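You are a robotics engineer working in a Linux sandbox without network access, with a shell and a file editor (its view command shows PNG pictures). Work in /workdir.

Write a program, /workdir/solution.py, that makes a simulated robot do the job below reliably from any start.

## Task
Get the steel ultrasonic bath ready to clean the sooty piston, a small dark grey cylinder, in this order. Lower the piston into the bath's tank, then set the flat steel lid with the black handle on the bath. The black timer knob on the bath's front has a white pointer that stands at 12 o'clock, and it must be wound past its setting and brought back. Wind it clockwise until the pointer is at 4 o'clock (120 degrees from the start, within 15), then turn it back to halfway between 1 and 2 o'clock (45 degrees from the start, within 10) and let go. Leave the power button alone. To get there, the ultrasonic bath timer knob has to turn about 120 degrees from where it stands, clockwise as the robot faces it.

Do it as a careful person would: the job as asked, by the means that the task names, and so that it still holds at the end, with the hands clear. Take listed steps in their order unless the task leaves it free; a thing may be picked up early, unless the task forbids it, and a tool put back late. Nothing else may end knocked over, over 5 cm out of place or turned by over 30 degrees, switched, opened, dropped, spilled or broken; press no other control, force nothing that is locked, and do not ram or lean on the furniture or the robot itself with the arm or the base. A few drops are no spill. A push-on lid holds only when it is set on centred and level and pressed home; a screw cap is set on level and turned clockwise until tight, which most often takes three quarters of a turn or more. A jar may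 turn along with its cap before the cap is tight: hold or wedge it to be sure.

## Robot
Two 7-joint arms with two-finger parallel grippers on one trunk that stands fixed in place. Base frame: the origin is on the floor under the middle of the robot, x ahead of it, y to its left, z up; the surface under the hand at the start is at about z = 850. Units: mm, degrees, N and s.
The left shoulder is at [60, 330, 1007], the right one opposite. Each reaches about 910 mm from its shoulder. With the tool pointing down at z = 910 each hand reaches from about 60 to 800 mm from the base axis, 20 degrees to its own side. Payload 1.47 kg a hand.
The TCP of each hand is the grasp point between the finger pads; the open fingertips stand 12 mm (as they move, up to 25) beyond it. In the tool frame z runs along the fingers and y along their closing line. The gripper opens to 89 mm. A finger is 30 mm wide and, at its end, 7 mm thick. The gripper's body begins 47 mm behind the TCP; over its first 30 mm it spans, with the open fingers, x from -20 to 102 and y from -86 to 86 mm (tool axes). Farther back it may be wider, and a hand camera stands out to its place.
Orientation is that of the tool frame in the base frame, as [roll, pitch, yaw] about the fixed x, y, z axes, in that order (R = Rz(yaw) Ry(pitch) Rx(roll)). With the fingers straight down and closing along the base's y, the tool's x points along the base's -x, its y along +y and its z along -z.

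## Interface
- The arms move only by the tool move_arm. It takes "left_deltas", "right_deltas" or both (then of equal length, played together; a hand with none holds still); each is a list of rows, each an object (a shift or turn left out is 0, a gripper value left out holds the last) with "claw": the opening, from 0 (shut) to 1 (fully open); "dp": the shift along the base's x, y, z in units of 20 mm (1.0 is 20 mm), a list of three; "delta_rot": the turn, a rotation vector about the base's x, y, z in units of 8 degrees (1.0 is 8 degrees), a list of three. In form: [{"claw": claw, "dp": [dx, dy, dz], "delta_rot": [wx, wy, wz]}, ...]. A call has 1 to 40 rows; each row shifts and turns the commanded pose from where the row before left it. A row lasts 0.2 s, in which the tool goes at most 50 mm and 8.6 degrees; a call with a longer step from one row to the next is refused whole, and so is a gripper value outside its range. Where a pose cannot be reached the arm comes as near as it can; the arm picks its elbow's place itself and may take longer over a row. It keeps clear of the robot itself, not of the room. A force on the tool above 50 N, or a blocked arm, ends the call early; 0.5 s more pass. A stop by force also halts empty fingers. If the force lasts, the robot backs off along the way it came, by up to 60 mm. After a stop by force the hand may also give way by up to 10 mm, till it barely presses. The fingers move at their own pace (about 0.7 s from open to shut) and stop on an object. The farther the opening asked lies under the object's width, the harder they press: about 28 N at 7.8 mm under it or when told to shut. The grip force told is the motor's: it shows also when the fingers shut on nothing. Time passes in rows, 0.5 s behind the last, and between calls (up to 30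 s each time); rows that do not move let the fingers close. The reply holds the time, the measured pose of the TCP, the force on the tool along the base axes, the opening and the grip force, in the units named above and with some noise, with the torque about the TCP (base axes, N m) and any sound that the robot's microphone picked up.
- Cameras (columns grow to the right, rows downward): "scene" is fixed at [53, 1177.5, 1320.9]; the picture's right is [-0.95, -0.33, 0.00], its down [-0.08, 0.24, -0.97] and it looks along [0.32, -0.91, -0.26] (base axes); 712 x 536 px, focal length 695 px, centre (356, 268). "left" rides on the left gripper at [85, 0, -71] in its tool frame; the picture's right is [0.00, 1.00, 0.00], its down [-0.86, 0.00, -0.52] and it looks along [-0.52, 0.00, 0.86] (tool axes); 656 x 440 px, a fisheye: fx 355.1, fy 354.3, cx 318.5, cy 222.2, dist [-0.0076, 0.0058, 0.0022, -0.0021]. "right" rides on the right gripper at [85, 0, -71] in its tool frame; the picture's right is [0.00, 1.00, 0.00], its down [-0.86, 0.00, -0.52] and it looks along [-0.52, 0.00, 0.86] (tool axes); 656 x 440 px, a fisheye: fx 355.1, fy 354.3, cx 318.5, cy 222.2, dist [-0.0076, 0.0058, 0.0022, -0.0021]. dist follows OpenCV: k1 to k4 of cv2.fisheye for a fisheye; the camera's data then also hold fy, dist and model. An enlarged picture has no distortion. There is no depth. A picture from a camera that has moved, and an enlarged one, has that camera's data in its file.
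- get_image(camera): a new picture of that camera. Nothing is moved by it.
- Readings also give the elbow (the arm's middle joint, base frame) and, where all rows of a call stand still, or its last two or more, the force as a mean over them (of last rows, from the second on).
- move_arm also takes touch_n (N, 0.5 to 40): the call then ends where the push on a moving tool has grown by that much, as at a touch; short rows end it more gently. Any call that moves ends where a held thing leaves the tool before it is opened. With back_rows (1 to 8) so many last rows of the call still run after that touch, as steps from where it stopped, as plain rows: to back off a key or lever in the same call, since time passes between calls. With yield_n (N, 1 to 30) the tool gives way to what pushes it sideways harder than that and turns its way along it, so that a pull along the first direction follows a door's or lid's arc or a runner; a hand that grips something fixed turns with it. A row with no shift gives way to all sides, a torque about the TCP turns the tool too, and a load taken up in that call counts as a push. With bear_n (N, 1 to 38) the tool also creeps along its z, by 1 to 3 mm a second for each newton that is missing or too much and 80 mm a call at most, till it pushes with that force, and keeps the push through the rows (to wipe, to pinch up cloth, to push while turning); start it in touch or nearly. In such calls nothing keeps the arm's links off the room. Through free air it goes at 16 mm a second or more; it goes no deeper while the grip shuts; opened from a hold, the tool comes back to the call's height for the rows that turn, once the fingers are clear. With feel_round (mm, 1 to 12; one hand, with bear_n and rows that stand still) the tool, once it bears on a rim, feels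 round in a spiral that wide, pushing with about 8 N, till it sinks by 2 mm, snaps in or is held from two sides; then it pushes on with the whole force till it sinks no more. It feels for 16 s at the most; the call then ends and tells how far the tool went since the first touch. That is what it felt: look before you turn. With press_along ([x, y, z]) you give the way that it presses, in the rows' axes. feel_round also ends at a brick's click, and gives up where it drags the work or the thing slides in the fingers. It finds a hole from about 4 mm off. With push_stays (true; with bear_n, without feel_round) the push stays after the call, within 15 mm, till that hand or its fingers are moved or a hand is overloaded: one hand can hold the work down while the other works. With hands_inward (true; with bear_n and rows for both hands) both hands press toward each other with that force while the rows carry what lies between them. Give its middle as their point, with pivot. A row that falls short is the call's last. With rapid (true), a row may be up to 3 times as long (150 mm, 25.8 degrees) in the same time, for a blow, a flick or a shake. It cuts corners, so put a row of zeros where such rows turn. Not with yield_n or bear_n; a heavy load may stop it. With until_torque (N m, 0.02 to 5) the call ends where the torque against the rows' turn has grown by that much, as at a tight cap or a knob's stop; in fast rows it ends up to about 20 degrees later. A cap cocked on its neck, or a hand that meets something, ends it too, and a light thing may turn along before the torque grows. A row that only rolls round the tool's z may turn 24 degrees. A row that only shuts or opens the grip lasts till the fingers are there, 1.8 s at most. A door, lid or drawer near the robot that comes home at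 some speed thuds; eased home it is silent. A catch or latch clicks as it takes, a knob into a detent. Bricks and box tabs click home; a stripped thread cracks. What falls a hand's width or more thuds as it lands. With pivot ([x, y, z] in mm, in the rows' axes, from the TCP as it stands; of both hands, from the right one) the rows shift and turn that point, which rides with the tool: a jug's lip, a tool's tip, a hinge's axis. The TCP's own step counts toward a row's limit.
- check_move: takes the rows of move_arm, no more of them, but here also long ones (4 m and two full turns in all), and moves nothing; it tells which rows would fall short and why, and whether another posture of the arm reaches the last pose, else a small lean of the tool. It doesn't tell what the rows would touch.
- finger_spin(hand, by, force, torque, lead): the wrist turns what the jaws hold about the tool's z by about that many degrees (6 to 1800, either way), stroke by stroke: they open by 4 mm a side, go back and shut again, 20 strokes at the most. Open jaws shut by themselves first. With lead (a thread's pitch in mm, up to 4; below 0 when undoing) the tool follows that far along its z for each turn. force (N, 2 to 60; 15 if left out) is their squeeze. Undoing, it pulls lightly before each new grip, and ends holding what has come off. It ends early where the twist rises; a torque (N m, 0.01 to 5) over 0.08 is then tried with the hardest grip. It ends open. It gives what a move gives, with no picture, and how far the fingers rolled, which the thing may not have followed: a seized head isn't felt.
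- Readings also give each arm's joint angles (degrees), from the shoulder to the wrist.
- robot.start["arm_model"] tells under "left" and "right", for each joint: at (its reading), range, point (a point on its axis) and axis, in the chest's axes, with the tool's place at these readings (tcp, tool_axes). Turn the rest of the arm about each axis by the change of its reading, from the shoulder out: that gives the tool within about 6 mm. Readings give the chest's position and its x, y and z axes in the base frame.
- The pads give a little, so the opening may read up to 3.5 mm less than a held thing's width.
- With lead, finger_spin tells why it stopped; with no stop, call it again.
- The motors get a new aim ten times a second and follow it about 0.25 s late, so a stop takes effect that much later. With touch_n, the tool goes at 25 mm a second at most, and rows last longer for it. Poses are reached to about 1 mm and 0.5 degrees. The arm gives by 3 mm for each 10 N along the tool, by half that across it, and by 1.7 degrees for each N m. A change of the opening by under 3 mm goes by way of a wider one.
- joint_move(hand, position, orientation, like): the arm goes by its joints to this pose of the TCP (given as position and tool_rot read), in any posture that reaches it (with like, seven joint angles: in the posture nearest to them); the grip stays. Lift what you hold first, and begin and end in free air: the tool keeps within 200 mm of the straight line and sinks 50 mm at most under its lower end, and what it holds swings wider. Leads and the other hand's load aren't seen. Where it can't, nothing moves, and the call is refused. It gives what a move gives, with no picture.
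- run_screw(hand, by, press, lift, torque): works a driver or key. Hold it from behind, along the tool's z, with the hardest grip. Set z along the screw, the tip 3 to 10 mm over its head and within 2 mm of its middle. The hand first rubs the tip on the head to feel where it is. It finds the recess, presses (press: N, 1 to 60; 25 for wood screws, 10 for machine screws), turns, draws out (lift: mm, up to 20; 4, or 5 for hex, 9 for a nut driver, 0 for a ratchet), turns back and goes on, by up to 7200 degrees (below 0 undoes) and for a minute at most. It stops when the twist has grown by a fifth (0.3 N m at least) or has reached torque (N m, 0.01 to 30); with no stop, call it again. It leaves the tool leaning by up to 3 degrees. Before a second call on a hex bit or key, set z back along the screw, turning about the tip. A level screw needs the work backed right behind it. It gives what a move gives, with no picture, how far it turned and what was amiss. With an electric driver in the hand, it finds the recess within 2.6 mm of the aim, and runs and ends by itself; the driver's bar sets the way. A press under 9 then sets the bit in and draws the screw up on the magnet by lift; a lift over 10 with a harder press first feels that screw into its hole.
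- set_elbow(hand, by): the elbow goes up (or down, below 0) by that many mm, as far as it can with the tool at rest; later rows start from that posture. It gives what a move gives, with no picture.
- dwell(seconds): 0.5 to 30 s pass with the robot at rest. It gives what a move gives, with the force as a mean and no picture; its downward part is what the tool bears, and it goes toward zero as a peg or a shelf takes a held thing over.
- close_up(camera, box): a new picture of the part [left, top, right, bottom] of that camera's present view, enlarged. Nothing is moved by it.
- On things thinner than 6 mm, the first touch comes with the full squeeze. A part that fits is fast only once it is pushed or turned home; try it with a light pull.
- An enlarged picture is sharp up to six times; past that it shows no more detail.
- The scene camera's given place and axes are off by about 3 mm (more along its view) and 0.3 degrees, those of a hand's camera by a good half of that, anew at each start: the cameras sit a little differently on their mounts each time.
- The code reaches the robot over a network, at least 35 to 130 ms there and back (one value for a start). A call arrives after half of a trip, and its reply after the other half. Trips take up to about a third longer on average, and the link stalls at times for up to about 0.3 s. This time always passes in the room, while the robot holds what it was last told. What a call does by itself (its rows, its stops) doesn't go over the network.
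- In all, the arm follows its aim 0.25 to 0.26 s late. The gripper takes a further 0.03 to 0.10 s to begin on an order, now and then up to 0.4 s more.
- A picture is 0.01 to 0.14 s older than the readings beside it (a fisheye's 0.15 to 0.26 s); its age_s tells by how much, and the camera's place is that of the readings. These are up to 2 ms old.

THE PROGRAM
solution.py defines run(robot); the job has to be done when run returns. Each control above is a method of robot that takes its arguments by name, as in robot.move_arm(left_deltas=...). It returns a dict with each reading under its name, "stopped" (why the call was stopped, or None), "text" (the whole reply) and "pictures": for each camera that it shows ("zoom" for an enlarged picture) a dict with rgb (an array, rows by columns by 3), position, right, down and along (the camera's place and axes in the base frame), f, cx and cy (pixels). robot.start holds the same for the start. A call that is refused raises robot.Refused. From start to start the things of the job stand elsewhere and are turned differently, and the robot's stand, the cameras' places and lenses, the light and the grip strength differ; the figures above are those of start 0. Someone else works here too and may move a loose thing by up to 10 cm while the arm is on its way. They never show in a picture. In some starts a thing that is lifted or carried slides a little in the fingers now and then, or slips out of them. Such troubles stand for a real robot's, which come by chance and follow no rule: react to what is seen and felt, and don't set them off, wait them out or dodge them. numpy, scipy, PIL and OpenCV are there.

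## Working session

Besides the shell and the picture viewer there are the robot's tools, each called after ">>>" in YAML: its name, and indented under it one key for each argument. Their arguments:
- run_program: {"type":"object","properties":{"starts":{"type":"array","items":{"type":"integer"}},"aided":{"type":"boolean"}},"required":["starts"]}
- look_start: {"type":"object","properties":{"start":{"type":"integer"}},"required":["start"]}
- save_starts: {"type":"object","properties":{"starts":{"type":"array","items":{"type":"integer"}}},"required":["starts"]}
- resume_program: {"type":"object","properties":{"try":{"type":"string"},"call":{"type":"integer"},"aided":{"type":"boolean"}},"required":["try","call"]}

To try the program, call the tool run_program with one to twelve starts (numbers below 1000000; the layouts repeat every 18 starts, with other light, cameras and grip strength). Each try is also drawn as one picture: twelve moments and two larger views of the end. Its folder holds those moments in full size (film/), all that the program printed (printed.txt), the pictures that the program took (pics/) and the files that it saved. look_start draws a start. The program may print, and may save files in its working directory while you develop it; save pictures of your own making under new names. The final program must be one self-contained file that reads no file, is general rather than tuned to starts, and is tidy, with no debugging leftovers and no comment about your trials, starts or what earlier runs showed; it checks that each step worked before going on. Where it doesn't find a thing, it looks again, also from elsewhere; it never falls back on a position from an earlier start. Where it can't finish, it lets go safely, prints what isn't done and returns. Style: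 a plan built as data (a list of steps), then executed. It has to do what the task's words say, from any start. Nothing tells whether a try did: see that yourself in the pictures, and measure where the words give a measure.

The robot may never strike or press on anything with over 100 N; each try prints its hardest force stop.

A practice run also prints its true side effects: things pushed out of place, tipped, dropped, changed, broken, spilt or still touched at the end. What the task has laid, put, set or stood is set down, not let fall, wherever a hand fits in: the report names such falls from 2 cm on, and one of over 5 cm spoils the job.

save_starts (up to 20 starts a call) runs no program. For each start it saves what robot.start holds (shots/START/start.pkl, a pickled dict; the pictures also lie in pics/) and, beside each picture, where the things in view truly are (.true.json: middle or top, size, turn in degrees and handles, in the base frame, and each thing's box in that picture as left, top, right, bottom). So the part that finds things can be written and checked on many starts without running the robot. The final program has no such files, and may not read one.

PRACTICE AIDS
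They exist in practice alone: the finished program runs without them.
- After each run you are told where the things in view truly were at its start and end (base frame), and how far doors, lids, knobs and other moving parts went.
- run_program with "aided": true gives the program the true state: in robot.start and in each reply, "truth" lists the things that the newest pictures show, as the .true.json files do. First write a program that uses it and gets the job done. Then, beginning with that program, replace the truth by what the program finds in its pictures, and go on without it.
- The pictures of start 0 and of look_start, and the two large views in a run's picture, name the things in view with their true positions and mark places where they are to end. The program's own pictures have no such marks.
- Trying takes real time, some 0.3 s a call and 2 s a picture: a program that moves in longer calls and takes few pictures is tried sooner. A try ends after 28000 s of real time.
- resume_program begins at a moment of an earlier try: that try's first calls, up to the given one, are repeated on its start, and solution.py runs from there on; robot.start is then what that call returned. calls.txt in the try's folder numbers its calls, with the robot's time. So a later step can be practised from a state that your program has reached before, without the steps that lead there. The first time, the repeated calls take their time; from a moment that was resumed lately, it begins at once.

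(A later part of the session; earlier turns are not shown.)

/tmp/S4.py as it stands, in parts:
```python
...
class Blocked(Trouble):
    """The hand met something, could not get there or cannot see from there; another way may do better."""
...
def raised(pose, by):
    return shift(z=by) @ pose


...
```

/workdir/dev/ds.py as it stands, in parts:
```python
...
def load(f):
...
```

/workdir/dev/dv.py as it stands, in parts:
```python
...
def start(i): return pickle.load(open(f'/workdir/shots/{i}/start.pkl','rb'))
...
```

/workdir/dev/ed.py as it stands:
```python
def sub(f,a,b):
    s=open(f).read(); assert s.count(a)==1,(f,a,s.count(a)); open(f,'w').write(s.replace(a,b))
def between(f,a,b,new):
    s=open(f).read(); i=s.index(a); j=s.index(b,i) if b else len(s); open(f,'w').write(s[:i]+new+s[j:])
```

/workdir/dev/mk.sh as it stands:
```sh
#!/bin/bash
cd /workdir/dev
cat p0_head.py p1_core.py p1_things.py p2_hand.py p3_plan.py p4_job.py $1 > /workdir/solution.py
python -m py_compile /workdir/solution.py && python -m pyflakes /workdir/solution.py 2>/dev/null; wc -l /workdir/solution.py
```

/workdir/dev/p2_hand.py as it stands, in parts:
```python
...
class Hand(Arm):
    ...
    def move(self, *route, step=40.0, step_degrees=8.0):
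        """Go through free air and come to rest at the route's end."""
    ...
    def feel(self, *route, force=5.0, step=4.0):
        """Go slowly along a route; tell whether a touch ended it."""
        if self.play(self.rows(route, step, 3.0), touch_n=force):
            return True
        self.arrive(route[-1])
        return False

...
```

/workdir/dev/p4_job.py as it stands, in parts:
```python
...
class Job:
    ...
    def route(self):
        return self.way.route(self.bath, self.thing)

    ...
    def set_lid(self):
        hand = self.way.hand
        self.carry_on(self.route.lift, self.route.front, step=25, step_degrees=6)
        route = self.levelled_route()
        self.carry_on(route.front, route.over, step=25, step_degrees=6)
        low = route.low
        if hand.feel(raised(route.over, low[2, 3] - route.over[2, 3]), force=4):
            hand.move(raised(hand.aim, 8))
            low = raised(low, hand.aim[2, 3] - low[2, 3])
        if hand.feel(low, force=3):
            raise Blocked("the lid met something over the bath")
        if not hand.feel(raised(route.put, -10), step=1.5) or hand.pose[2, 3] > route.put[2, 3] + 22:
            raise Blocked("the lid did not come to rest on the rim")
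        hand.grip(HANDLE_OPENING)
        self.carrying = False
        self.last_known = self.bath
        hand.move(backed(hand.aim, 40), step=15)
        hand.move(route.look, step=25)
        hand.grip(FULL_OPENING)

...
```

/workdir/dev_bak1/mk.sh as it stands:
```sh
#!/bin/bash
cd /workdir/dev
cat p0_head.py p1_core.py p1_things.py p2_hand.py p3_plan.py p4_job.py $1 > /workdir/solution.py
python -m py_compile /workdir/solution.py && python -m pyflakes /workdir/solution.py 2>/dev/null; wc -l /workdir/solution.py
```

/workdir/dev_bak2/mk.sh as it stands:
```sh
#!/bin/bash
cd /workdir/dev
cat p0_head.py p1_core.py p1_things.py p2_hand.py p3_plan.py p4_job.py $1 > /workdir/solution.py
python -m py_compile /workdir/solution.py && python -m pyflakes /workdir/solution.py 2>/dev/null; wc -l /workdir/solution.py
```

View /tmp/tank.png

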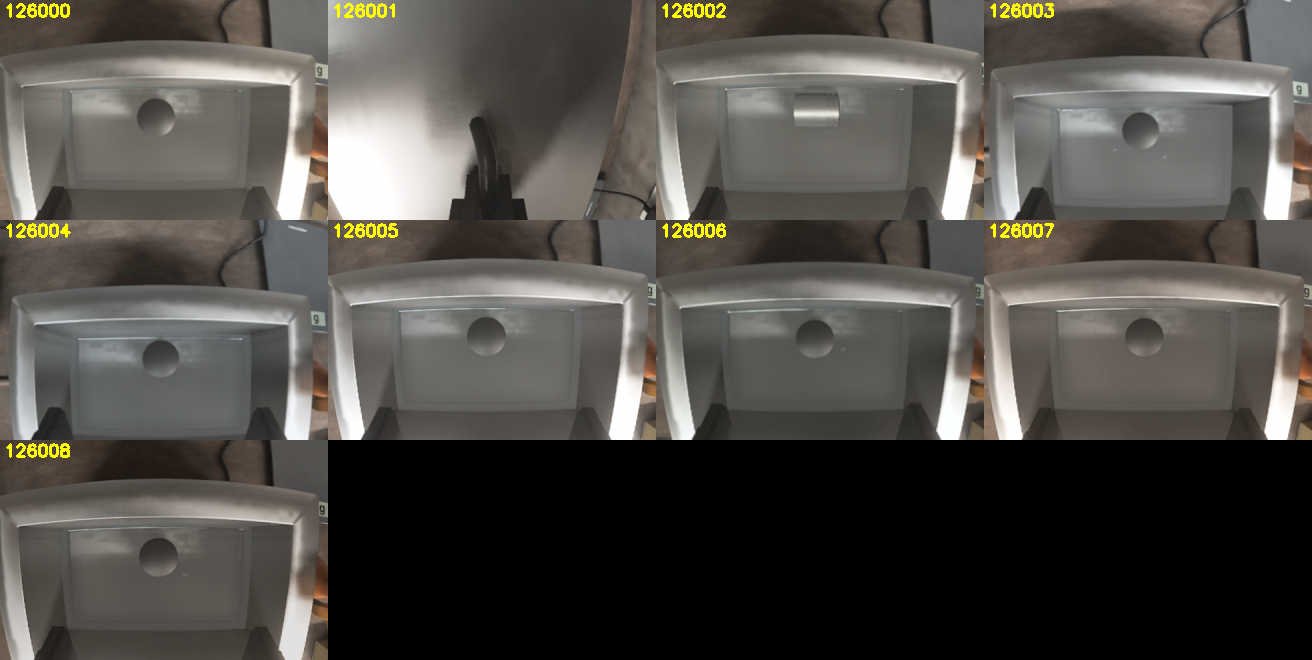

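View /workdir/runs/045_start126001/film.png

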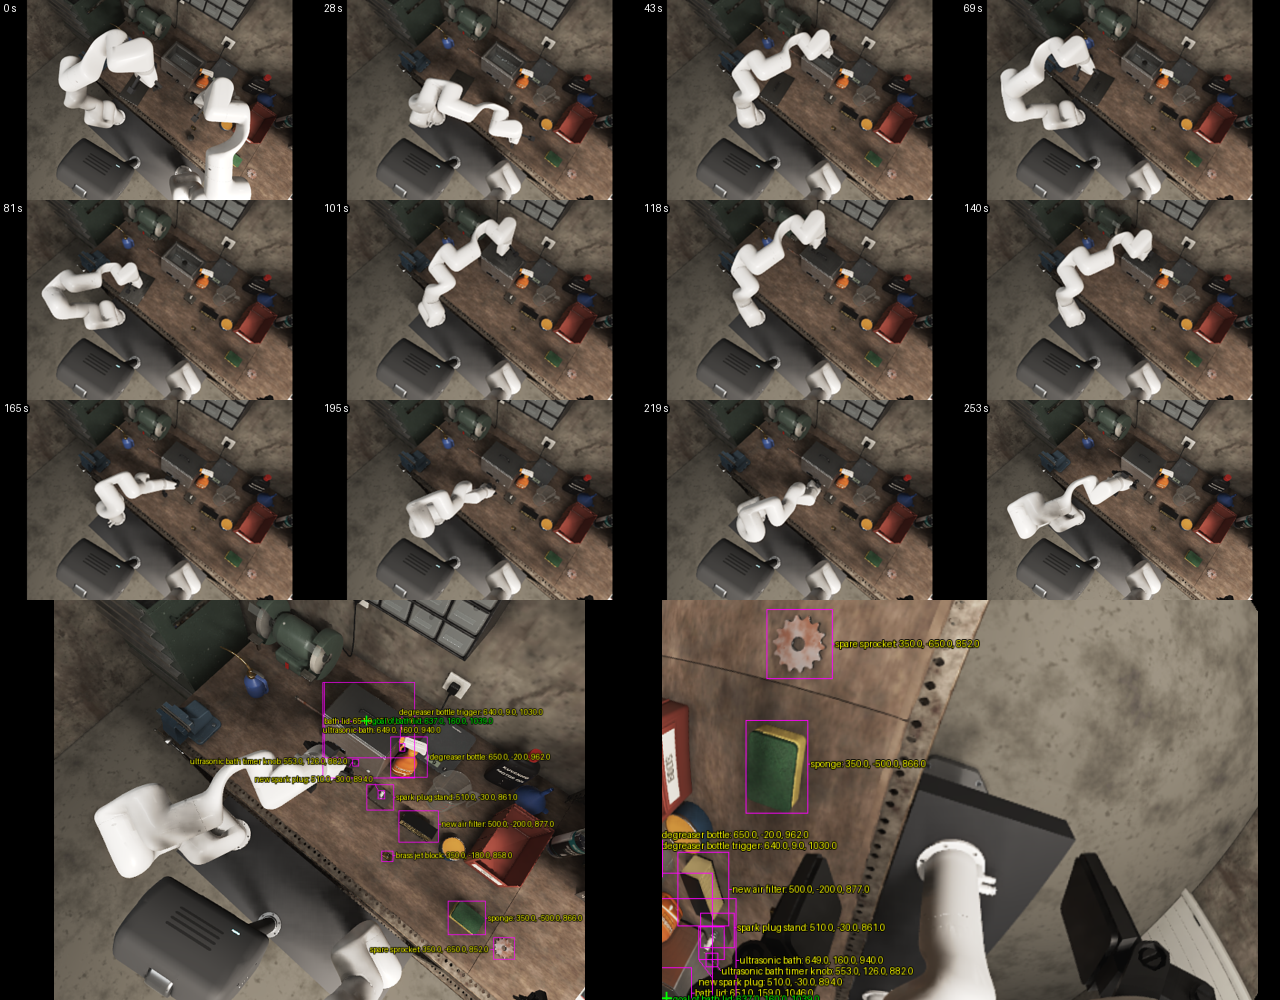

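```bash
cd /workdir; cat dev/t_pics.py; python dev/t_pics.py 045_start126001:3:15; python - <<'E'
import json,glob
for f in sorted(glob.glob('/workdir/runs/045_start126001/pics/0*_left.json')):
    d=json.load(open(f)); print(f[-13:], [round(x) for x in d['position']], [round(x,2) for x in d['along']])
E
```

```text
import glob, json, sys, numpy as np, cv2
from PIL import Image
tiles=[]
for spec in sys.argv[1:]:
    r,a,b=spec.split(':')
    items=[j for j in sorted(glob.glob(f'/workdir/runs/{r}/pics/*.png')) if '/000_' not in j][int(a):int(b)]
    for j in items:
        im=cv2.resize(np.array(Image.open(j).convert('RGB')),(328,220),interpolation=cv2.INTER_AREA)
        im=(255*(im/255.)**0.75).astype(np.uint8)
        cv2.putText(im,r[-5:]+' '+j.split('/')[-1][:5],(4,16),0,0.5,(255,255,0),2); tiles.append(im)
while len(tiles)%4: tiles.append(np.zeros_like(tiles[0]))
Image.fromarray(np.vstack([np.hstack(tiles[i:i+4]) for i in range(0,len(tiles),4)])).save('/tmp/p.png')
000_left.json [198, 151, 1366] [0.52, -0.0, -0.86]
010_left.json [306, -263, 1095] [-0.12, 0.29, -0.95]
013_left.json [306, -264, 984] [-0.12, 0.29, -0.95]
019_left.json [695, 159, 1196] [-0.21, 0.0, -0.98]
027_left.json [694, 161, 1193] [-0.21, -0.0, -0.98]
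033_left.json [221, 325, 1062] [0.51, 0.08, -0.86]
038_left.json [248, 328, 951] [0.51, 0.08, -0.86]
045_left.json [439, 100, 1160] [0.01, 0.52, -0.86]
058_left.json [525, 131, 1211] [0.0, 0.52, -0.86]
065_left.json [607, 294, 1238] [0.2, -0.53, -0.83]
070_left.json [632, 269, 1132] [0.2, -0.53, -0.83]
076_left.json [632, 268, 1140] [0.2, -0.53, -0.83]
086_left.json [520, 271, 1246] [0.2, -0.52, -0.83]
091_left.json [379, 127, 880] [0.97, -0.0, -0.24]
093_left.json [379, 128, 881] [0.97, -0.0, -0.24]
```

View /tmp/p.png

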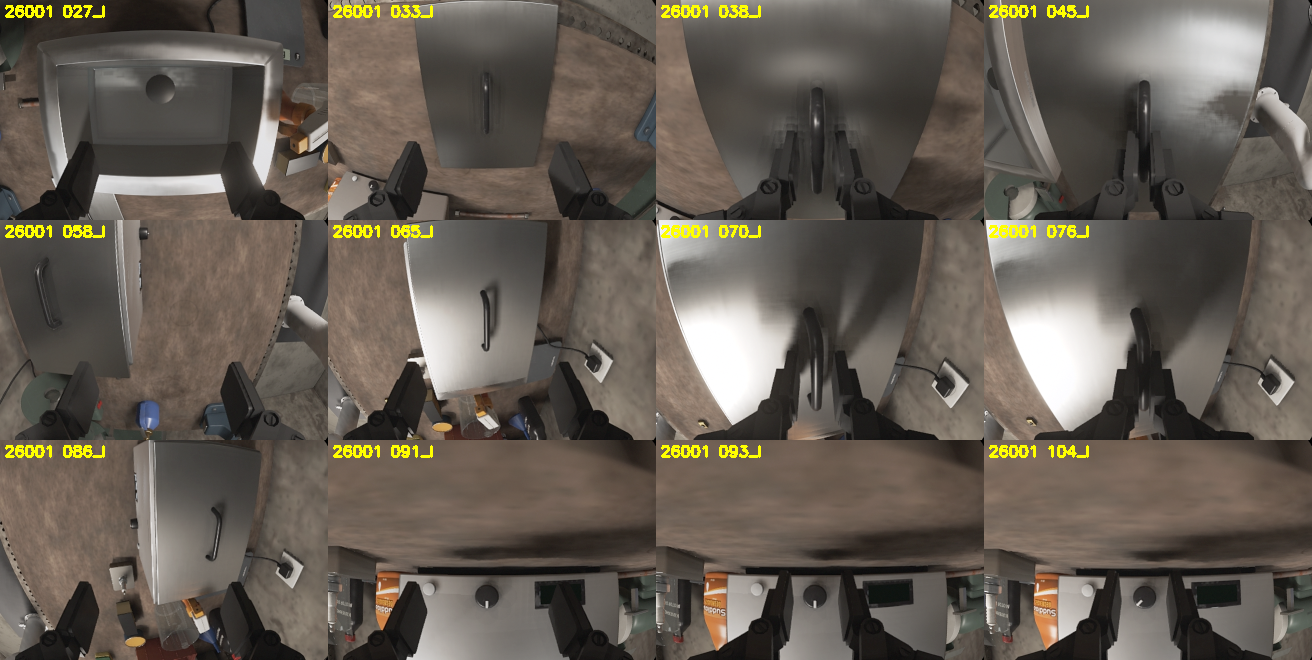

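```bash
cd /workdir/dev; cat dev_tail.py | head -70; ./mk.sh dev_tail.py
```

```text
# ================= DEV
import pickle, time, re
np.set_printoptions(precision=1, suppress=True, linewidth=200)
_S = dict(n=0, step='', truth={}, log=[], job=None)
def _log(*a): _S['log'].append(' '.join(map(str, a)))
_call = Hand.call
def call(self, control, **kw):
    r = _call(self, control, **kw)
    if control == 'get_image':
        _S['truth'] = {t['name']: t for t in r.get('truth') or []}
    elif control == 'check_move':
        _log('    check', r['text'][:150])
    else:
        n = self.name; rows = kw.get(n + '_deltas', [])
        _log('  %6.1f' % r['time'], n[0], control[:5], len(rows), kw.get('touch_n', ''), np.array(r[n + '_position']), 'F', np.array(r[n + '_contact_force']), 'w', r[n + '_grip_width'], 'g', r[n + '_gripper_force'], 'q', np.array(r[n + '_joint angles']).round().astype(int), r['stopped'] or '', r.get('heard') or '')
        _S['t'] = r['time']
        for l in r['text'].split('\n'):
            if re.search('leant|lean|brush|rub|bump|struck', l): _log('LEAN', l); print('LEAN', r['time'], _S['step'], l[:100])
    return r
Hand.call = call
_view = Hand.view
def view(self, picture=None, held=()):
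    pic = picture or self.call('get_image', camera=self.name)['pictures'][self.name]
    v = _view(self, pic, held); j = _S['job']
    pickle.dump(dict(pic=pic, pose=self.pose, opening=self.opening, err=self.camera_error, held=held, truth=_S['truth'], step=_S['step'], hand=self.name, bath=j and j.bath, thing=j and j.thing), open('v%02d.pkl' % _S['n'], 'wb'))
    _log('  view', _S['n']); _S['n'] += 1
    return v
Hand.view = view
_judge = judge
def judge(o, p, v):
    f = _judge(o, p, v)
    if _S['step'][:4] not in ('find', 'to t') and not _S.get('seek') and f.match > (.45 if 'see the pis' in _S['step'] or 'lid' in _S['step'] else -9):
        _log('    fit', getattr(o, '__name__', 'in hand_outline')[:-8], p[:3, 3], 'yaw %.1f tilt %.1f m %.2f s %.2f' % (heading(p[:, 0]), np.degrees(np.arccos(min(p[2, 2], 1))), f.match, f.seen))
    return f
_sp = seek_piston
def seek_piston(*a, **k):
    _S['seek'] = 1; r = _sp(*a, **k); _S['seek'] = 0
    _log('    seek', r and (r.pose[:3, 3], r.stance.outline.__name__[:-8], round(r.match, 2))); return r
_pa = pointer_angle
def pointer_angle(v, k):
    a = _pa(v, k); _log('    pointer %.1f' % a, _S['truth'].get('ultrasonic bath timer knob', {}).get('now')); _S.setdefault('ang', []).append(round(a)); return a
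_begin = Job.begin
def begin(self, ways):
    h = _begin(self, ways); _log('    way', h.name, self.way.kind, 'clear %.1f cost %.2f' % (self.way.clearance, self.way.cost)); return h
Job.begin = begin
_carry_on = Job.carry_on
def carry_on(self, *r, **k):
    _carry_on(self, *r, **k); h = self.way.hand
    if AIDED[0]:
        h.view(); t = _S['truth'].get('bath lid' if self.way.kind[0] == 'lid' else 'sooty piston')
        if t: _log('    held', (np.array(t['centre']) - h.pose[:3, 3]) @ h.pose[:3, :3], 'yaw', t['yaw'], 'tilt', t['tilt'])
Job.carry_on = carry_on
AIDED = [False]
def _wrap(st):
    def act(job):
        _S['step'] = st.name; _S['job'] = job; _log('#', st.name); t = time.process_time()
        try: st.action(job)
        except Trouble as e: _log('!!', e); raise
        _log('    ok cpu %.1f' % (time.process_time() - t), 'bath', job.bath[:2, 3], '%.1f' % heading(job.bath[:, 0]), 'thing', None if job.thing is None else job.thing[:3, 3], 'lying' if job.stance is LYING else '')
    return st._replace(action=act)
PLAN = [_wrap(s) for s in PLAN]
_run = run
def run(robot):
    AIDED[0] = 'truth' in robot.start
    if not all(c in robot.start.get('pictures', {}) for c in HANDS) or 'arm_model' not in robot.start:
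        print('resumed', sorted(robot.start))
        pics = {c: robot.get_image(camera=c) for c in HANDS}
        st = dict(robot.start); st.update(pics['right']); st['pictures'] = {c: pics[c]['pictures'][c] for c in HANDS}
1465 /workdir/solution.py
```

>>> run_program:
  starts: [126001]
  aided: true

```text
start 126001: the program ran to its end; ended at 290 s after 143 calls; force stops 0; side effects: none; picture: runs/046_start126001/film.png
truly, at the start (base frame, mm): sooty piston middle [279.0, -201.0, 873.0], turned 35.0 degrees; bath lid middle [330.0, 341.0, 866.0], turned -171.0 degrees; ultrasonic bath middle [650.0, 160.0, 940.0], turned -90.0 degrees; ultrasonic bath timer knob middle [553.0, 126.0, 882.0], turned to 0.0 degrees (shut 0.0, open 270.0); degreaser bottle trigger middle [640.0, 9.0, 1030.0], turned to -0.0 degrees (shut 0.0, open 20.0); brass jet block middle [350.0, -180.0, 858.0], turned -90.0 degrees; new spark plug middle [510.0, -30.0, 894.0], turned -90.0 degrees; new air filter middle [500.0, -200.0, 877.0], turned -86.0 degrees; spark plug stand middle [510.0, -30.0, 861.0], turned -90.0 degrees; degreaser bottle middle [650.0, -20.0, 962.0], turned -70.0 degrees; measuring jug middle [650.0, -220.0, 922.0], turned -70.0 degrees; open grease tin middle [510.0, -340.0, 868.0], turned -90.0 degrees
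truly, at the end (base frame, mm): bath lid middle [650.0, 159.0, 1046.0], turned -90.0 degrees; ultrasonic bath middle [649.0, 159.0, 940.0], turned -90.0 degrees; ultrasonic bath timer knob middle [553.0, 126.0, 882.0], turned to 44.5 degrees (shut 0.0, open 270.0); degreaser bottle trigger middle [640.0, 9.0, 1030.0], turned to -0.0 degrees (shut 0.0, open 20.0); ultrasonic bath power button middle [559.0, 65.0, 876.0], slid to -0.0 (shut 0.0, open 2.0); new spark plug middle [510.0, -30.0, 894.0], turned -90.0 degrees; spare sprocket middle [350.0, -650.0, 852.0], turned -90.0 degrees; spark plug stand middle [510.0, -30.0, 861.0], turned -90.0 degrees; sponge middle [350.0, -500.0, 866.0]; degreaser bottle middle [650.0, -20.0, 962.0], turned -70.0 degrees; brass jet block middle [350.0, -180.0, 858.0], turned -90.0 degrees; new air filter middle [500.0, -200.0, 877.0], turned -86.0 degrees
truly, parts that move: ultrasonic bath timer knob turns from 0 (shut) to 270 (open) degrees: 0 at the start, 0 to 119 on the way, 44.5 at the end; degreaser bottle trigger turns from 0 (shut) to 20 (open) degrees: -0 at the start, -0 to -0 on the way, -0 at the end; ultrasonic bath power button slides from 0 (shut) to 2 (open) mm: -0 at the start, -0 to -0 on the way, -0 at the end; vice jaw slides from 0 (shut) to 80 (open) mm: 0 at the start, 0 to 0 on the way, 0 at the end; bottom third small-parts cabinet drawer slides from 0 (shut) to 125 (open) mm: 0 at the start, 0 to 0 on the way, 0 at the end; bottom second small-parts cabinet drawer slides from 0 (shut) to 125 (open) mm: 0 at the start, 0 to 0 on the way, 0 at the end; bottom right small-parts cabinet drawer slides from 0 (shut) to 125 (open) mm: 0 at the start, 0 to 0 on the way, 0 at the end; third third small-parts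 cabinet drawer slides from 0 (shut) to 125 (open) mm: 0 at the start, 0 to 0 on the way, 0 at the end
Could not pick up the piston: it slipped out of the left hand.
Could not pick up the lid: the lid is not under the fingers.
Done: the piston is in the tank, the lid is on and the timer is set.
t 290.2 [-1, 45, 91, 120, 119, 75, 45]
```

```bash
cd /workdir; cat > solution.py <<'E'
def run(robot):
    print(robot.start.get("stopped")); print(robot.start["text"][:1500])
E
```

```text
(no output)
```

>>> resume_program:
  try: "045_start126001"
  call: 39

```text
start 126001: the program ran to its end; ended at 98 s after 0 calls; force stops 0; side effects: bath lid is still touched; picture: runs/047_start126001/film.png
truly, at the start (base frame, mm): sooty piston middle [279.0, -201.0, 873.0], turned 35.0 degrees; bath lid middle [330.0, 341.0, 866.0], turned -171.0 degrees; ultrasonic bath middle [650.0, 160.0, 940.0], turned -90.0 degrees; ultrasonic bath timer knob middle [553.0, 126.0, 882.0], turned to 0.0 degrees (shut 0.0, open 270.0); degreaser bottle trigger middle [640.0, 9.0, 1030.0], turned to -0.0 degrees (shut 0.0, open 20.0); brass jet block middle [350.0, -180.0, 858.0], turned -90.0 degrees; new spark plug middle [510.0, -30.0, 894.0], turned -90.0 degrees; new air filter middle [500.0, -200.0, 877.0], turned -86.0 degrees; spark plug stand middle [510.0, -30.0, 861.0], turned -90.0 degrees; degreaser bottle middle [650.0, -20.0, 962.0], turned -70.0 degrees; measuring jug middle [650.0, -220.0, 922.0], turned -70.0 degrees; open grease tin middle [510.0, -340.0, 868.0], turned -90.0 degrees
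truly, at the end (base frame, mm): sooty piston middle [675.0, 159.0, 933.0], turned 102.0 degrees; bath lid middle [650.0, 159.0, 1096.0], turned -90.0 degrees; ultrasonic bath middle [650.0, 160.0, 940.0], turned -90.0 degrees; ultrasonic bath timer knob middle [553.0, 126.0, 882.0], turned to 0.0 degrees (shut 0.0, open 270.0); degreaser bottle trigger middle [640.0, 9.0, 1030.0], turned to -0.0 degrees (shut 0.0, open 20.0); degreaser bottle middle [650.0, -20.0, 962.0], turned -70.0 degrees; M8 x 40 bolt middle [894.0, 151.0, 1287.0], turned 0.0 degrees; bottom third small-parts cabinet drawer middle [895.0, 151.0, 1299.0], slid to 0.0 (shut 0.0, open 125.0); bottom second small-parts cabinet drawer middle [895.0, 248.0, 1299.0], slid to 0.0 (shut 0.0, open 125.0); spare sprocket middle [350.0, -650.0, 852.0], turned -90.0 degrees; bottom right small-parts cabinet drawer middle [895.0, 54.0, 1299.0], slid to 0.0 (shut 0.0, open 125.0); sponge middle [350.0, -500.0, 866.0]; new spark plug middle [510.0, -30.0, 894.0], turned -90.0 degrees; ultrasonic bath cord middle [854.0, 26.0, 886.0]; third third small-parts cabinet drawer middle [895.0, 151.0, 1372.0], slid to 0.0 (shut 0.0, open 125.0); spark plug stand middle [510.0, -30.0, 861.0], turned -90.0 degrees
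truly, parts that move: ultrasonic bath timer knob turns from 0 (shut) to 270 (open) degrees: 0 at the start, 0 to 0 on the way, 0 at the end; degreaser bottle trigger turns from 0 (shut) to 20 (open) degrees: -0 at the start, -0 to -0 on the way, -0 at the end; bottom third small-parts cabinet drawer slides from 0 (shut) to 125 (open) mm: 0 at the start, 0 to 0 on the way, 0 at the end; bottom second small-parts cabinet drawer slides from 0 (shut) to 125 (open) mm: 0 at the start, 0 to 0 on the way, 0 at the end; bottom right small-parts cabinet drawer slides from 0 (shut) to 125 (open) mm: 0 at the start, 0 to 0 on the way, 0 at the end; vice jaw slides from 0 (shut) to 80 (open) mm: 0 at the start, 0 to 0 on the way, 0 at the end; vice screw bar turns from 0 (shut) to 200 (open) degrees: 0 at the start, 0 to 0 on the way, 0 at the end; third third small-parts cabinet drawer slides from 0 (shut) to 125 (open) mm: 0 at the start, 0 to 0 on the way, 0 at the end
None
time: 98.4
left_position: [650.0, 160.7, 1123.3]
left_tool_rot: [-180.0, -0.2, -90.5]
left_contact_force: [-0.1, -0.4, -1.7]
left_moment: [-0.01, 0.01, -0.02]
left_grip_width: 8.0
left_gripper_force: 27.7
left_joint angles: [18.3, 45.1, -9.3, 24.6, 7.2, 110.6, -76.2]
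left_elbow: [294.5, 259.2, 1177.3]
left hand out of reach, approached as far as the arm can: row 3 (row 3: the arm is stretched; short by 15.0 mm and 0.0 degrees)
right_position: [170.8, -629.8, 1112.8]
right_tool_rot: [-180.0, 0.2, -69.7]
right_contact_force: [0.4, 0.3, 0.3]
right_moment: [0.01, -0.03, 0.0]
right_grip_width: 88.8
right_gripper_force: 0.0
right_joint angles: [-21.8, -37.4, -31.6, 119.7, -18.5, 93.4, 20.8]
right_elbow: [-84.2, -303.2, 1265.8]
left joints allow a turn about the tool's z of: [100.0, -250.0]
chest position: [-0.1, 0.1, 1007.0]
chest axes: [[1.0, 0.0, 0.0], [0.0, 1.0, 0.0], [0.0, 0.0, 1.0]]
```

>>> resume_program:
  try: "045_start126001"
  call: 37

```text
start 126001: the program ran to its end; ended at 96 s after 0 calls; force stops 0; side effects: bath lid is still touched; picture: runs/048_start126001/film.png
truly, at the start (base frame, mm): sooty piston middle [279.0, -201.0, 873.0], turned 35.0 degrees; bath lid middle [330.0, 341.0, 866.0], turned -171.0 degrees; ultrasonic bath middle [650.0, 160.0, 940.0], turned -90.0 degrees; ultrasonic bath timer knob middle [553.0, 126.0, 882.0], turned to 0.0 degrees (shut 0.0, open 270.0); degreaser bottle trigger middle [640.0, 9.0, 1030.0], turned to -0.0 degrees (shut 0.0, open 20.0); brass jet block middle [350.0, -180.0, 858.0], turned -90.0 degrees; new spark plug middle [510.0, -30.0, 894.0], turned -90.0 degrees; new air filter middle [500.0, -200.0, 877.0], turned -86.0 degrees; spark plug stand middle [510.0, -30.0, 861.0], turned -90.0 degrees; degreaser bottle middle [650.0, -20.0, 962.0], turned -70.0 degrees; measuring jug middle [650.0, -220.0, 922.0], turned -70.0 degrees; open grease tin middle [510.0, -340.0, 868.0], turned -90.0 degrees
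truly, at the end (base frame, mm): sooty piston middle [675.0, 159.0, 933.0], turned 102.0 degrees; bath lid middle [650.0, 158.0, 1046.0], turned -90.0 degrees; ultrasonic bath middle [650.0, 160.0, 940.0], turned -90.0 degrees; ultrasonic bath timer knob middle [553.0, 126.0, 882.0], turned to 0.0 degrees (shut 0.0, open 270.0); degreaser bottle trigger middle [640.0, 9.0, 1030.0], turned to -0.0 degrees (shut 0.0, open 20.0); degreaser bottle middle [650.0, -20.0, 962.0], turned -70.0 degrees; new spark plug middle [510.0, -30.0, 894.0], turned -90.0 degrees; ultrasonic bath cord middle [854.0, 26.0, 886.0]; spare sprocket middle [350.0, -650.0, 852.0], turned -90.0 degrees; spark plug stand middle [510.0, -30.0, 861.0], turned -90.0 degrees; M8 x 40 bolt middle [894.0, 151.0, 1287.0], turned 0.0 degrees; sponge middle [350.0, -500.0, 866.0]; wheel spindle middle [644.0, 410.0, 859.0], turned -88.0 degrees; bottom third small-parts cabinet drawer middle [895.0, 151.0, 1299.0], slid to 0.0 (shut 0.0, open 125.0); bottom second small-parts cabinet drawer middle [895.0, 248.0, 1299.0], slid to 0.0 (shut 0.0, open 125.0); bottom right small-parts cabinet drawer middle [895.0, 54.0, 1299.0], slid to 0.0 (shut 0.0, open 125.0)
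truly, parts that move: ultrasonic bath timer knob turns from 0 (shut) to 270 (open) degrees: 0 at the start, 0 to 0 on the way, 0 at the end; degreaser bottle trigger turns from 0 (shut) to 20 (open) degrees: -0 at the start, -0 to -0 on the way, -0 at the end; bottom third small-parts cabinet drawer slides from 0 (shut) to 125 (open) mm: 0 at the start, 0 to 0 on the way, 0 at the end; bottom second small-parts cabinet drawer slides from 0 (shut) to 125 (open) mm: 0 at the start, 0 to 0 on the way, 0 at the end; bottom right small-parts cabinet drawer slides from 0 (shut) to 125 (open) mm: 0 at the start, 0 to 0 on the way, 0 at the end; vice jaw slides from 0 (shut) to 80 (open) mm: 0 at the start, 0 to 0 on the way, 0 at the end; vice screw bar turns from 0 (shut) to 200 (open) degrees: 0 at the start, 0 to 0 on the way, 0 at the end
stopped in row 7 (left hand): the force on the tool changed by as much as was asked; the commanded pose now lies on the row's line, as far along as the tool got
time: 96.2
left_position: [649.8, 160.1, 1072.5]
left_tool_rot: [-179.9, -0.2, -90.4]
left_contact_force: [-0.3, 0.1, 0.3]
left_moment: [-0.02, -0.02, -0.01]
left_grip_width: 8.0
left_gripper_force: 27.7
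left_joint angles: [22.2, 31.7, -10.7, 56.6, 5.8, 92.0, -77.1]
left_elbow: [247.5, 262.2, 1229.3]
right_position: [170.8, -629.9, 1112.8]
right_tool_rot: [-180.0, 0.2, -69.7]
right_contact_force: [0.4, 0.3, 0.3]
right_moment: [0.01, -0.03, 0.0]
right_grip_width: 88.8
right_gripper_force: 0.0
right_joint angles: [-21.8, -37.4, -31.6, 119.7, -18.5, 93.4, 20.8]
right_elbow: [-84.2, -303.2, 1265.8]
left joints allow a turn about the tool's z of: [100.0, -260.0]
chest position: [-0.1, 0.1, 1007.0]
chest axes: [[1.0, 0.0, 0.0], [0.0, 1.0, 0.0], [0.0, 0.0, 1.0]]
stopped in row 7 (left hand): the force on the tool changed by as much as was asked; the commanded pose now lies on the row's line, as far along as the tool got
```

```bash
cd /workdir/dev; python - <<'E'
from ed import *
sub('p4_job.py','''        low = route.low
        if hand.feel(raised(route.over, low[2, 3] - route.over[2, 3]), force=4):
            hand.move(raised(hand.aim, 8))
            low = raised(low, hand.aim[2, 3] - low[2, 3])
        if hand.feel(low, force=3):
            raise Blocked("the lid met something over the bath")
''','''        beside = raised(route.over, route.low[2, 3] - route.over[2, 3])
        if hand.feel(beside, force=4) or hand.feel(route.low, force=3):
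            hand.move(raised(hand.aim, 8))
            if hand.feel(raised(route.low, hand.aim[2, 3] - route.low[2, 3]), force=3):
                raise Blocked("the lid met something over the bath")
''')
E
./mk.sh; grep -n "def set_lid" -A22 ../solution.py; grep -n "pick up the lid" -A22 ../runs/046_start126001/log.txt | cut -c1-170 | head -60
```

```text
1390 /workdir/solution.py
1238:    def set_lid(self):
1239-        hand = self.way.hand
1240-        self.carry_on(self.route.lift, self.route.front, step=25, step_degrees=6)
1241-        route = self.levelled_route()
1242-        self.carry_on(route.front, route.over, step=25, step_degrees=6)
1243-        beside = raised(route.over, route.low[2, 3] - route.over[2, 3])
1244-        if hand.feel(beside, force=4) or hand.feel(route.low, force=3):
1245-            hand.move(raised(hand.aim, 8))
1246-            if hand.feel(raised(route.low, hand.aim[2, 3] - route.low[2, 3]), force=3):
1247-                raise Blocked("the lid met something over the bath")
1248-        if not hand.feel(raised(route.put, -10), step=1.5) or hand.pose[2, 3] > route.put[2, 3] + 22:
1249-            raise Blocked("the lid did not come to rest on the rim")
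1250-        hand.grip(HANDLE_OPENING)
1251-        self.carrying = False
1252-        self.last_known = self.bath
1253-        hand.move(backed(hand.aim, 40), step=15)
1254-        hand.move(route.look, step=25)
1255-        hand.grip(FULL_OPENING)
1256-
1257-    def check_lid(self):
1258-        self.views = [self.way.hand.view()]
1259-        self.find_lid()
1260-        miss = np.linalg.norm((self.thing - self.bath)[:3, 3])
93:# pick up the lid
94-   122.3 l joint 0  [ 307.3  337.2 1140.4] F [-0.5 -0.7 -0.1] w 88.6 g 0.0 q [  32  -46  -18  123  -13  101 -154]  
95-    check every row is in reach
96-    way left ('lid', 0, -90) clear 181.2 cost 0.09
97-   124.1 l move_ 6  [308.  339.2 991.4] F [0.8 0.1 0.6] w 88.6 g 0.1 q [  30  -52  -24  150  -19   80 -152]  
98-  view 12
99-    fit lid [331.8 341.4 850. ] yaw -80.9 tilt 0.0 m 0.86 s 0.87
100-    fit lid [259.7 329.7 850. ] yaw -80.8 tilt 0.0 m 0.51 s 0.74
101-    fit lid [257.8 328.9 849.8] yaw -80.7 tilt 1.0 m 0.49 s 0.72
102-    fit lid [258.4 329.  849.3] yaw -80.7 tilt 1.0 m 0.49 s 0.72
103-   127.6 l move_ 1  [308.  339.2 991.5] F [-0.1 -0.4  0.4] w 24.6 g 0.2 q [  30  -52  -24  150  -19   80 -152]  
104-   129.0 l move_ 4  [332.8 341.5 921.8] F [0.1 0.6 0.6] w 24.6 g 0.2 q [  31  -44  -31  157  -23   65 -153]  
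105-   132.1 l move_ 11 5.0 [331.7 341.9 880.9] F [ 0.5 -0.1  0.3] w 24.6 g 0.0 q [  30  -40  -34  161  -26   56 -153] stopped in row 11 (left hand): the force on the too
106-   133.2 l move_ 3  [331.1 341.3 883.2] F [0.7 0.1 0.1] w 24.6 g 0.1 q [  30  -40  -33  161  -25   57 -153]  
107-  view 13
108-!! the lid is not under the fingers
109-   134.4 l dwell 0  [331.  341.3 883.2] F [ 0.  -0.1 -0.1] w 24.6 g 0.0 q [  30  -40  -33  161  -25   57 -153]  
110-   137.6 l move_ 13  [ 330.5  340.7 1141.1] F [-0.4 -0.1 -0.8] w 24.6 g 0.0 q [  35  -42  -21  120  -14  100 -155]  
111-   138.9 l move_ 1  [ 330.6  340.7 1141. ] F [0.  0.1 0.6] w 89.0 g 0.2 q [  35  -42  -21  120  -14  100 -155]  
112-# find the lid
113-   142.9 l joint 0  [ 340.7  341.9 1219.6] F [-0.2  0.  -1.1] w 89.0 g 0.1 q [ -3 -38   0 110   0  98  -1]  
114-   144.0 l dwell 0  [ 340.7  341.9 1219.5] F [-0.1  0.3  0.2] w 89.0 g 0.0 q [ -3 -38   0 110   0  98  -1]  
115-  view 14
--
117:# pick up the lid
118-   151.3 l joint 0  [ 317.3  287.5 1139.5] F [-0.5 -0.9 -0.8] w 89.0 g 0.1 q [  34  -42  -14  122  -10   98 -152]  
119-    check every row is in reach
120-    way left ('lid', 0, -90) clear 167.4 cost 0.09
121-   153.1 l move_ 6  [317.7 286.8 992.4] F [0.2 0.2 0.3] w 89.0 g 0.0 q [  33  -46  -18  149  -13   77 -150]  
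122-  view 15
123-    fit lid [341.1 290.6 850. ] yaw -83.5 tilt 0.0 m 0.89 s 0.87
124-    fit lid [293.6 285.2 850. ] yaw -83.5 tilt 0.0 m 0.59 s 0.78
125-    fit lid [294.4 285.2 850. ] yaw -83.5 tilt 0.7 m 0.61 s 0.78
126-    fit lid [294.  285.1 850. ] yaw -83.4 tilt 0.7 m 0.61 s 0.78
127-   156.9 l move_ 1  [317.8 286.8 992.5] F [-0.4 -0.1  0.3] w 23.5 g 0.1 q [  33  -46  -18  149  -13   77 -150]  
128-   158.3 l move_ 4  [341.9 290.2 920.9] F [ 0.9 -0.2 -0.1] w 23.5 g 0.1 q [  33  -38  -24  155  -16   61 -151]  
129-   160.9 l move_ 10 5.0 [340.5 291.3 881.2] F [0.  0.  0.2] w 23.5 g 0.0 q [  33  -34  -26  160  -18   53 -152]  
130-  view 16
131-    fit lid [335.2 289.8 850.3] yaw -83.6 tilt 0.0 m 0.99 s 0.52
132-   162.9 l move_ 1  [340.1 292.3 881.3] F [-0.2 -0.1 -0.3] w 7.6 g 27.9 q [  33  -34  -26  160  -18   53 -152]  
133-   164.0 l dwell 0  [340.2 292.3 881.2] F [-1.2  0.7  3.1] w 7.6 g 28.5 q [  33  -34  -26  160  -18   53 -151]  
134-   165.6 l move_ 5  [340.1 291.4 906.9] F [ 0.5  0.2 -1.7] w 7.6 g 27.6 q [  33  -37  -24  157  -17   59 -151]  
135-  view 17
136-    held [ 1.1 -0.3 15.9] yaw -173.0 tilt 0
137-    ok cpu 3.7 bath [650.4 159. ] -0.3 thing [341.1 290.6 850. ] 
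138-# set the lid on the bath
139-   171.0 l move_ 24  [ 440.5  185.6 1090.5] F [-0.5 -0.7 -2. ] w 7.6 g 27.9 q [ 27 -14  -6 111  -1  83 -68]  
```

```bash
cd /workdir; cp dev/p*.py dev_bak5/; cp solution.py dev_bak5/solution_v6.py; grep -c DEV solution.py; for f in runs/*/printed.txt; do if grep -q "Could not lower the piston.*slipped" $f && ! grep -q "Could not see the piston" $f; then echo $f; fi; done; grep -l "slipped" runs/*/printed.txt | wc -l
```

```text
0
runs/035_start1/printed.txt
43
```

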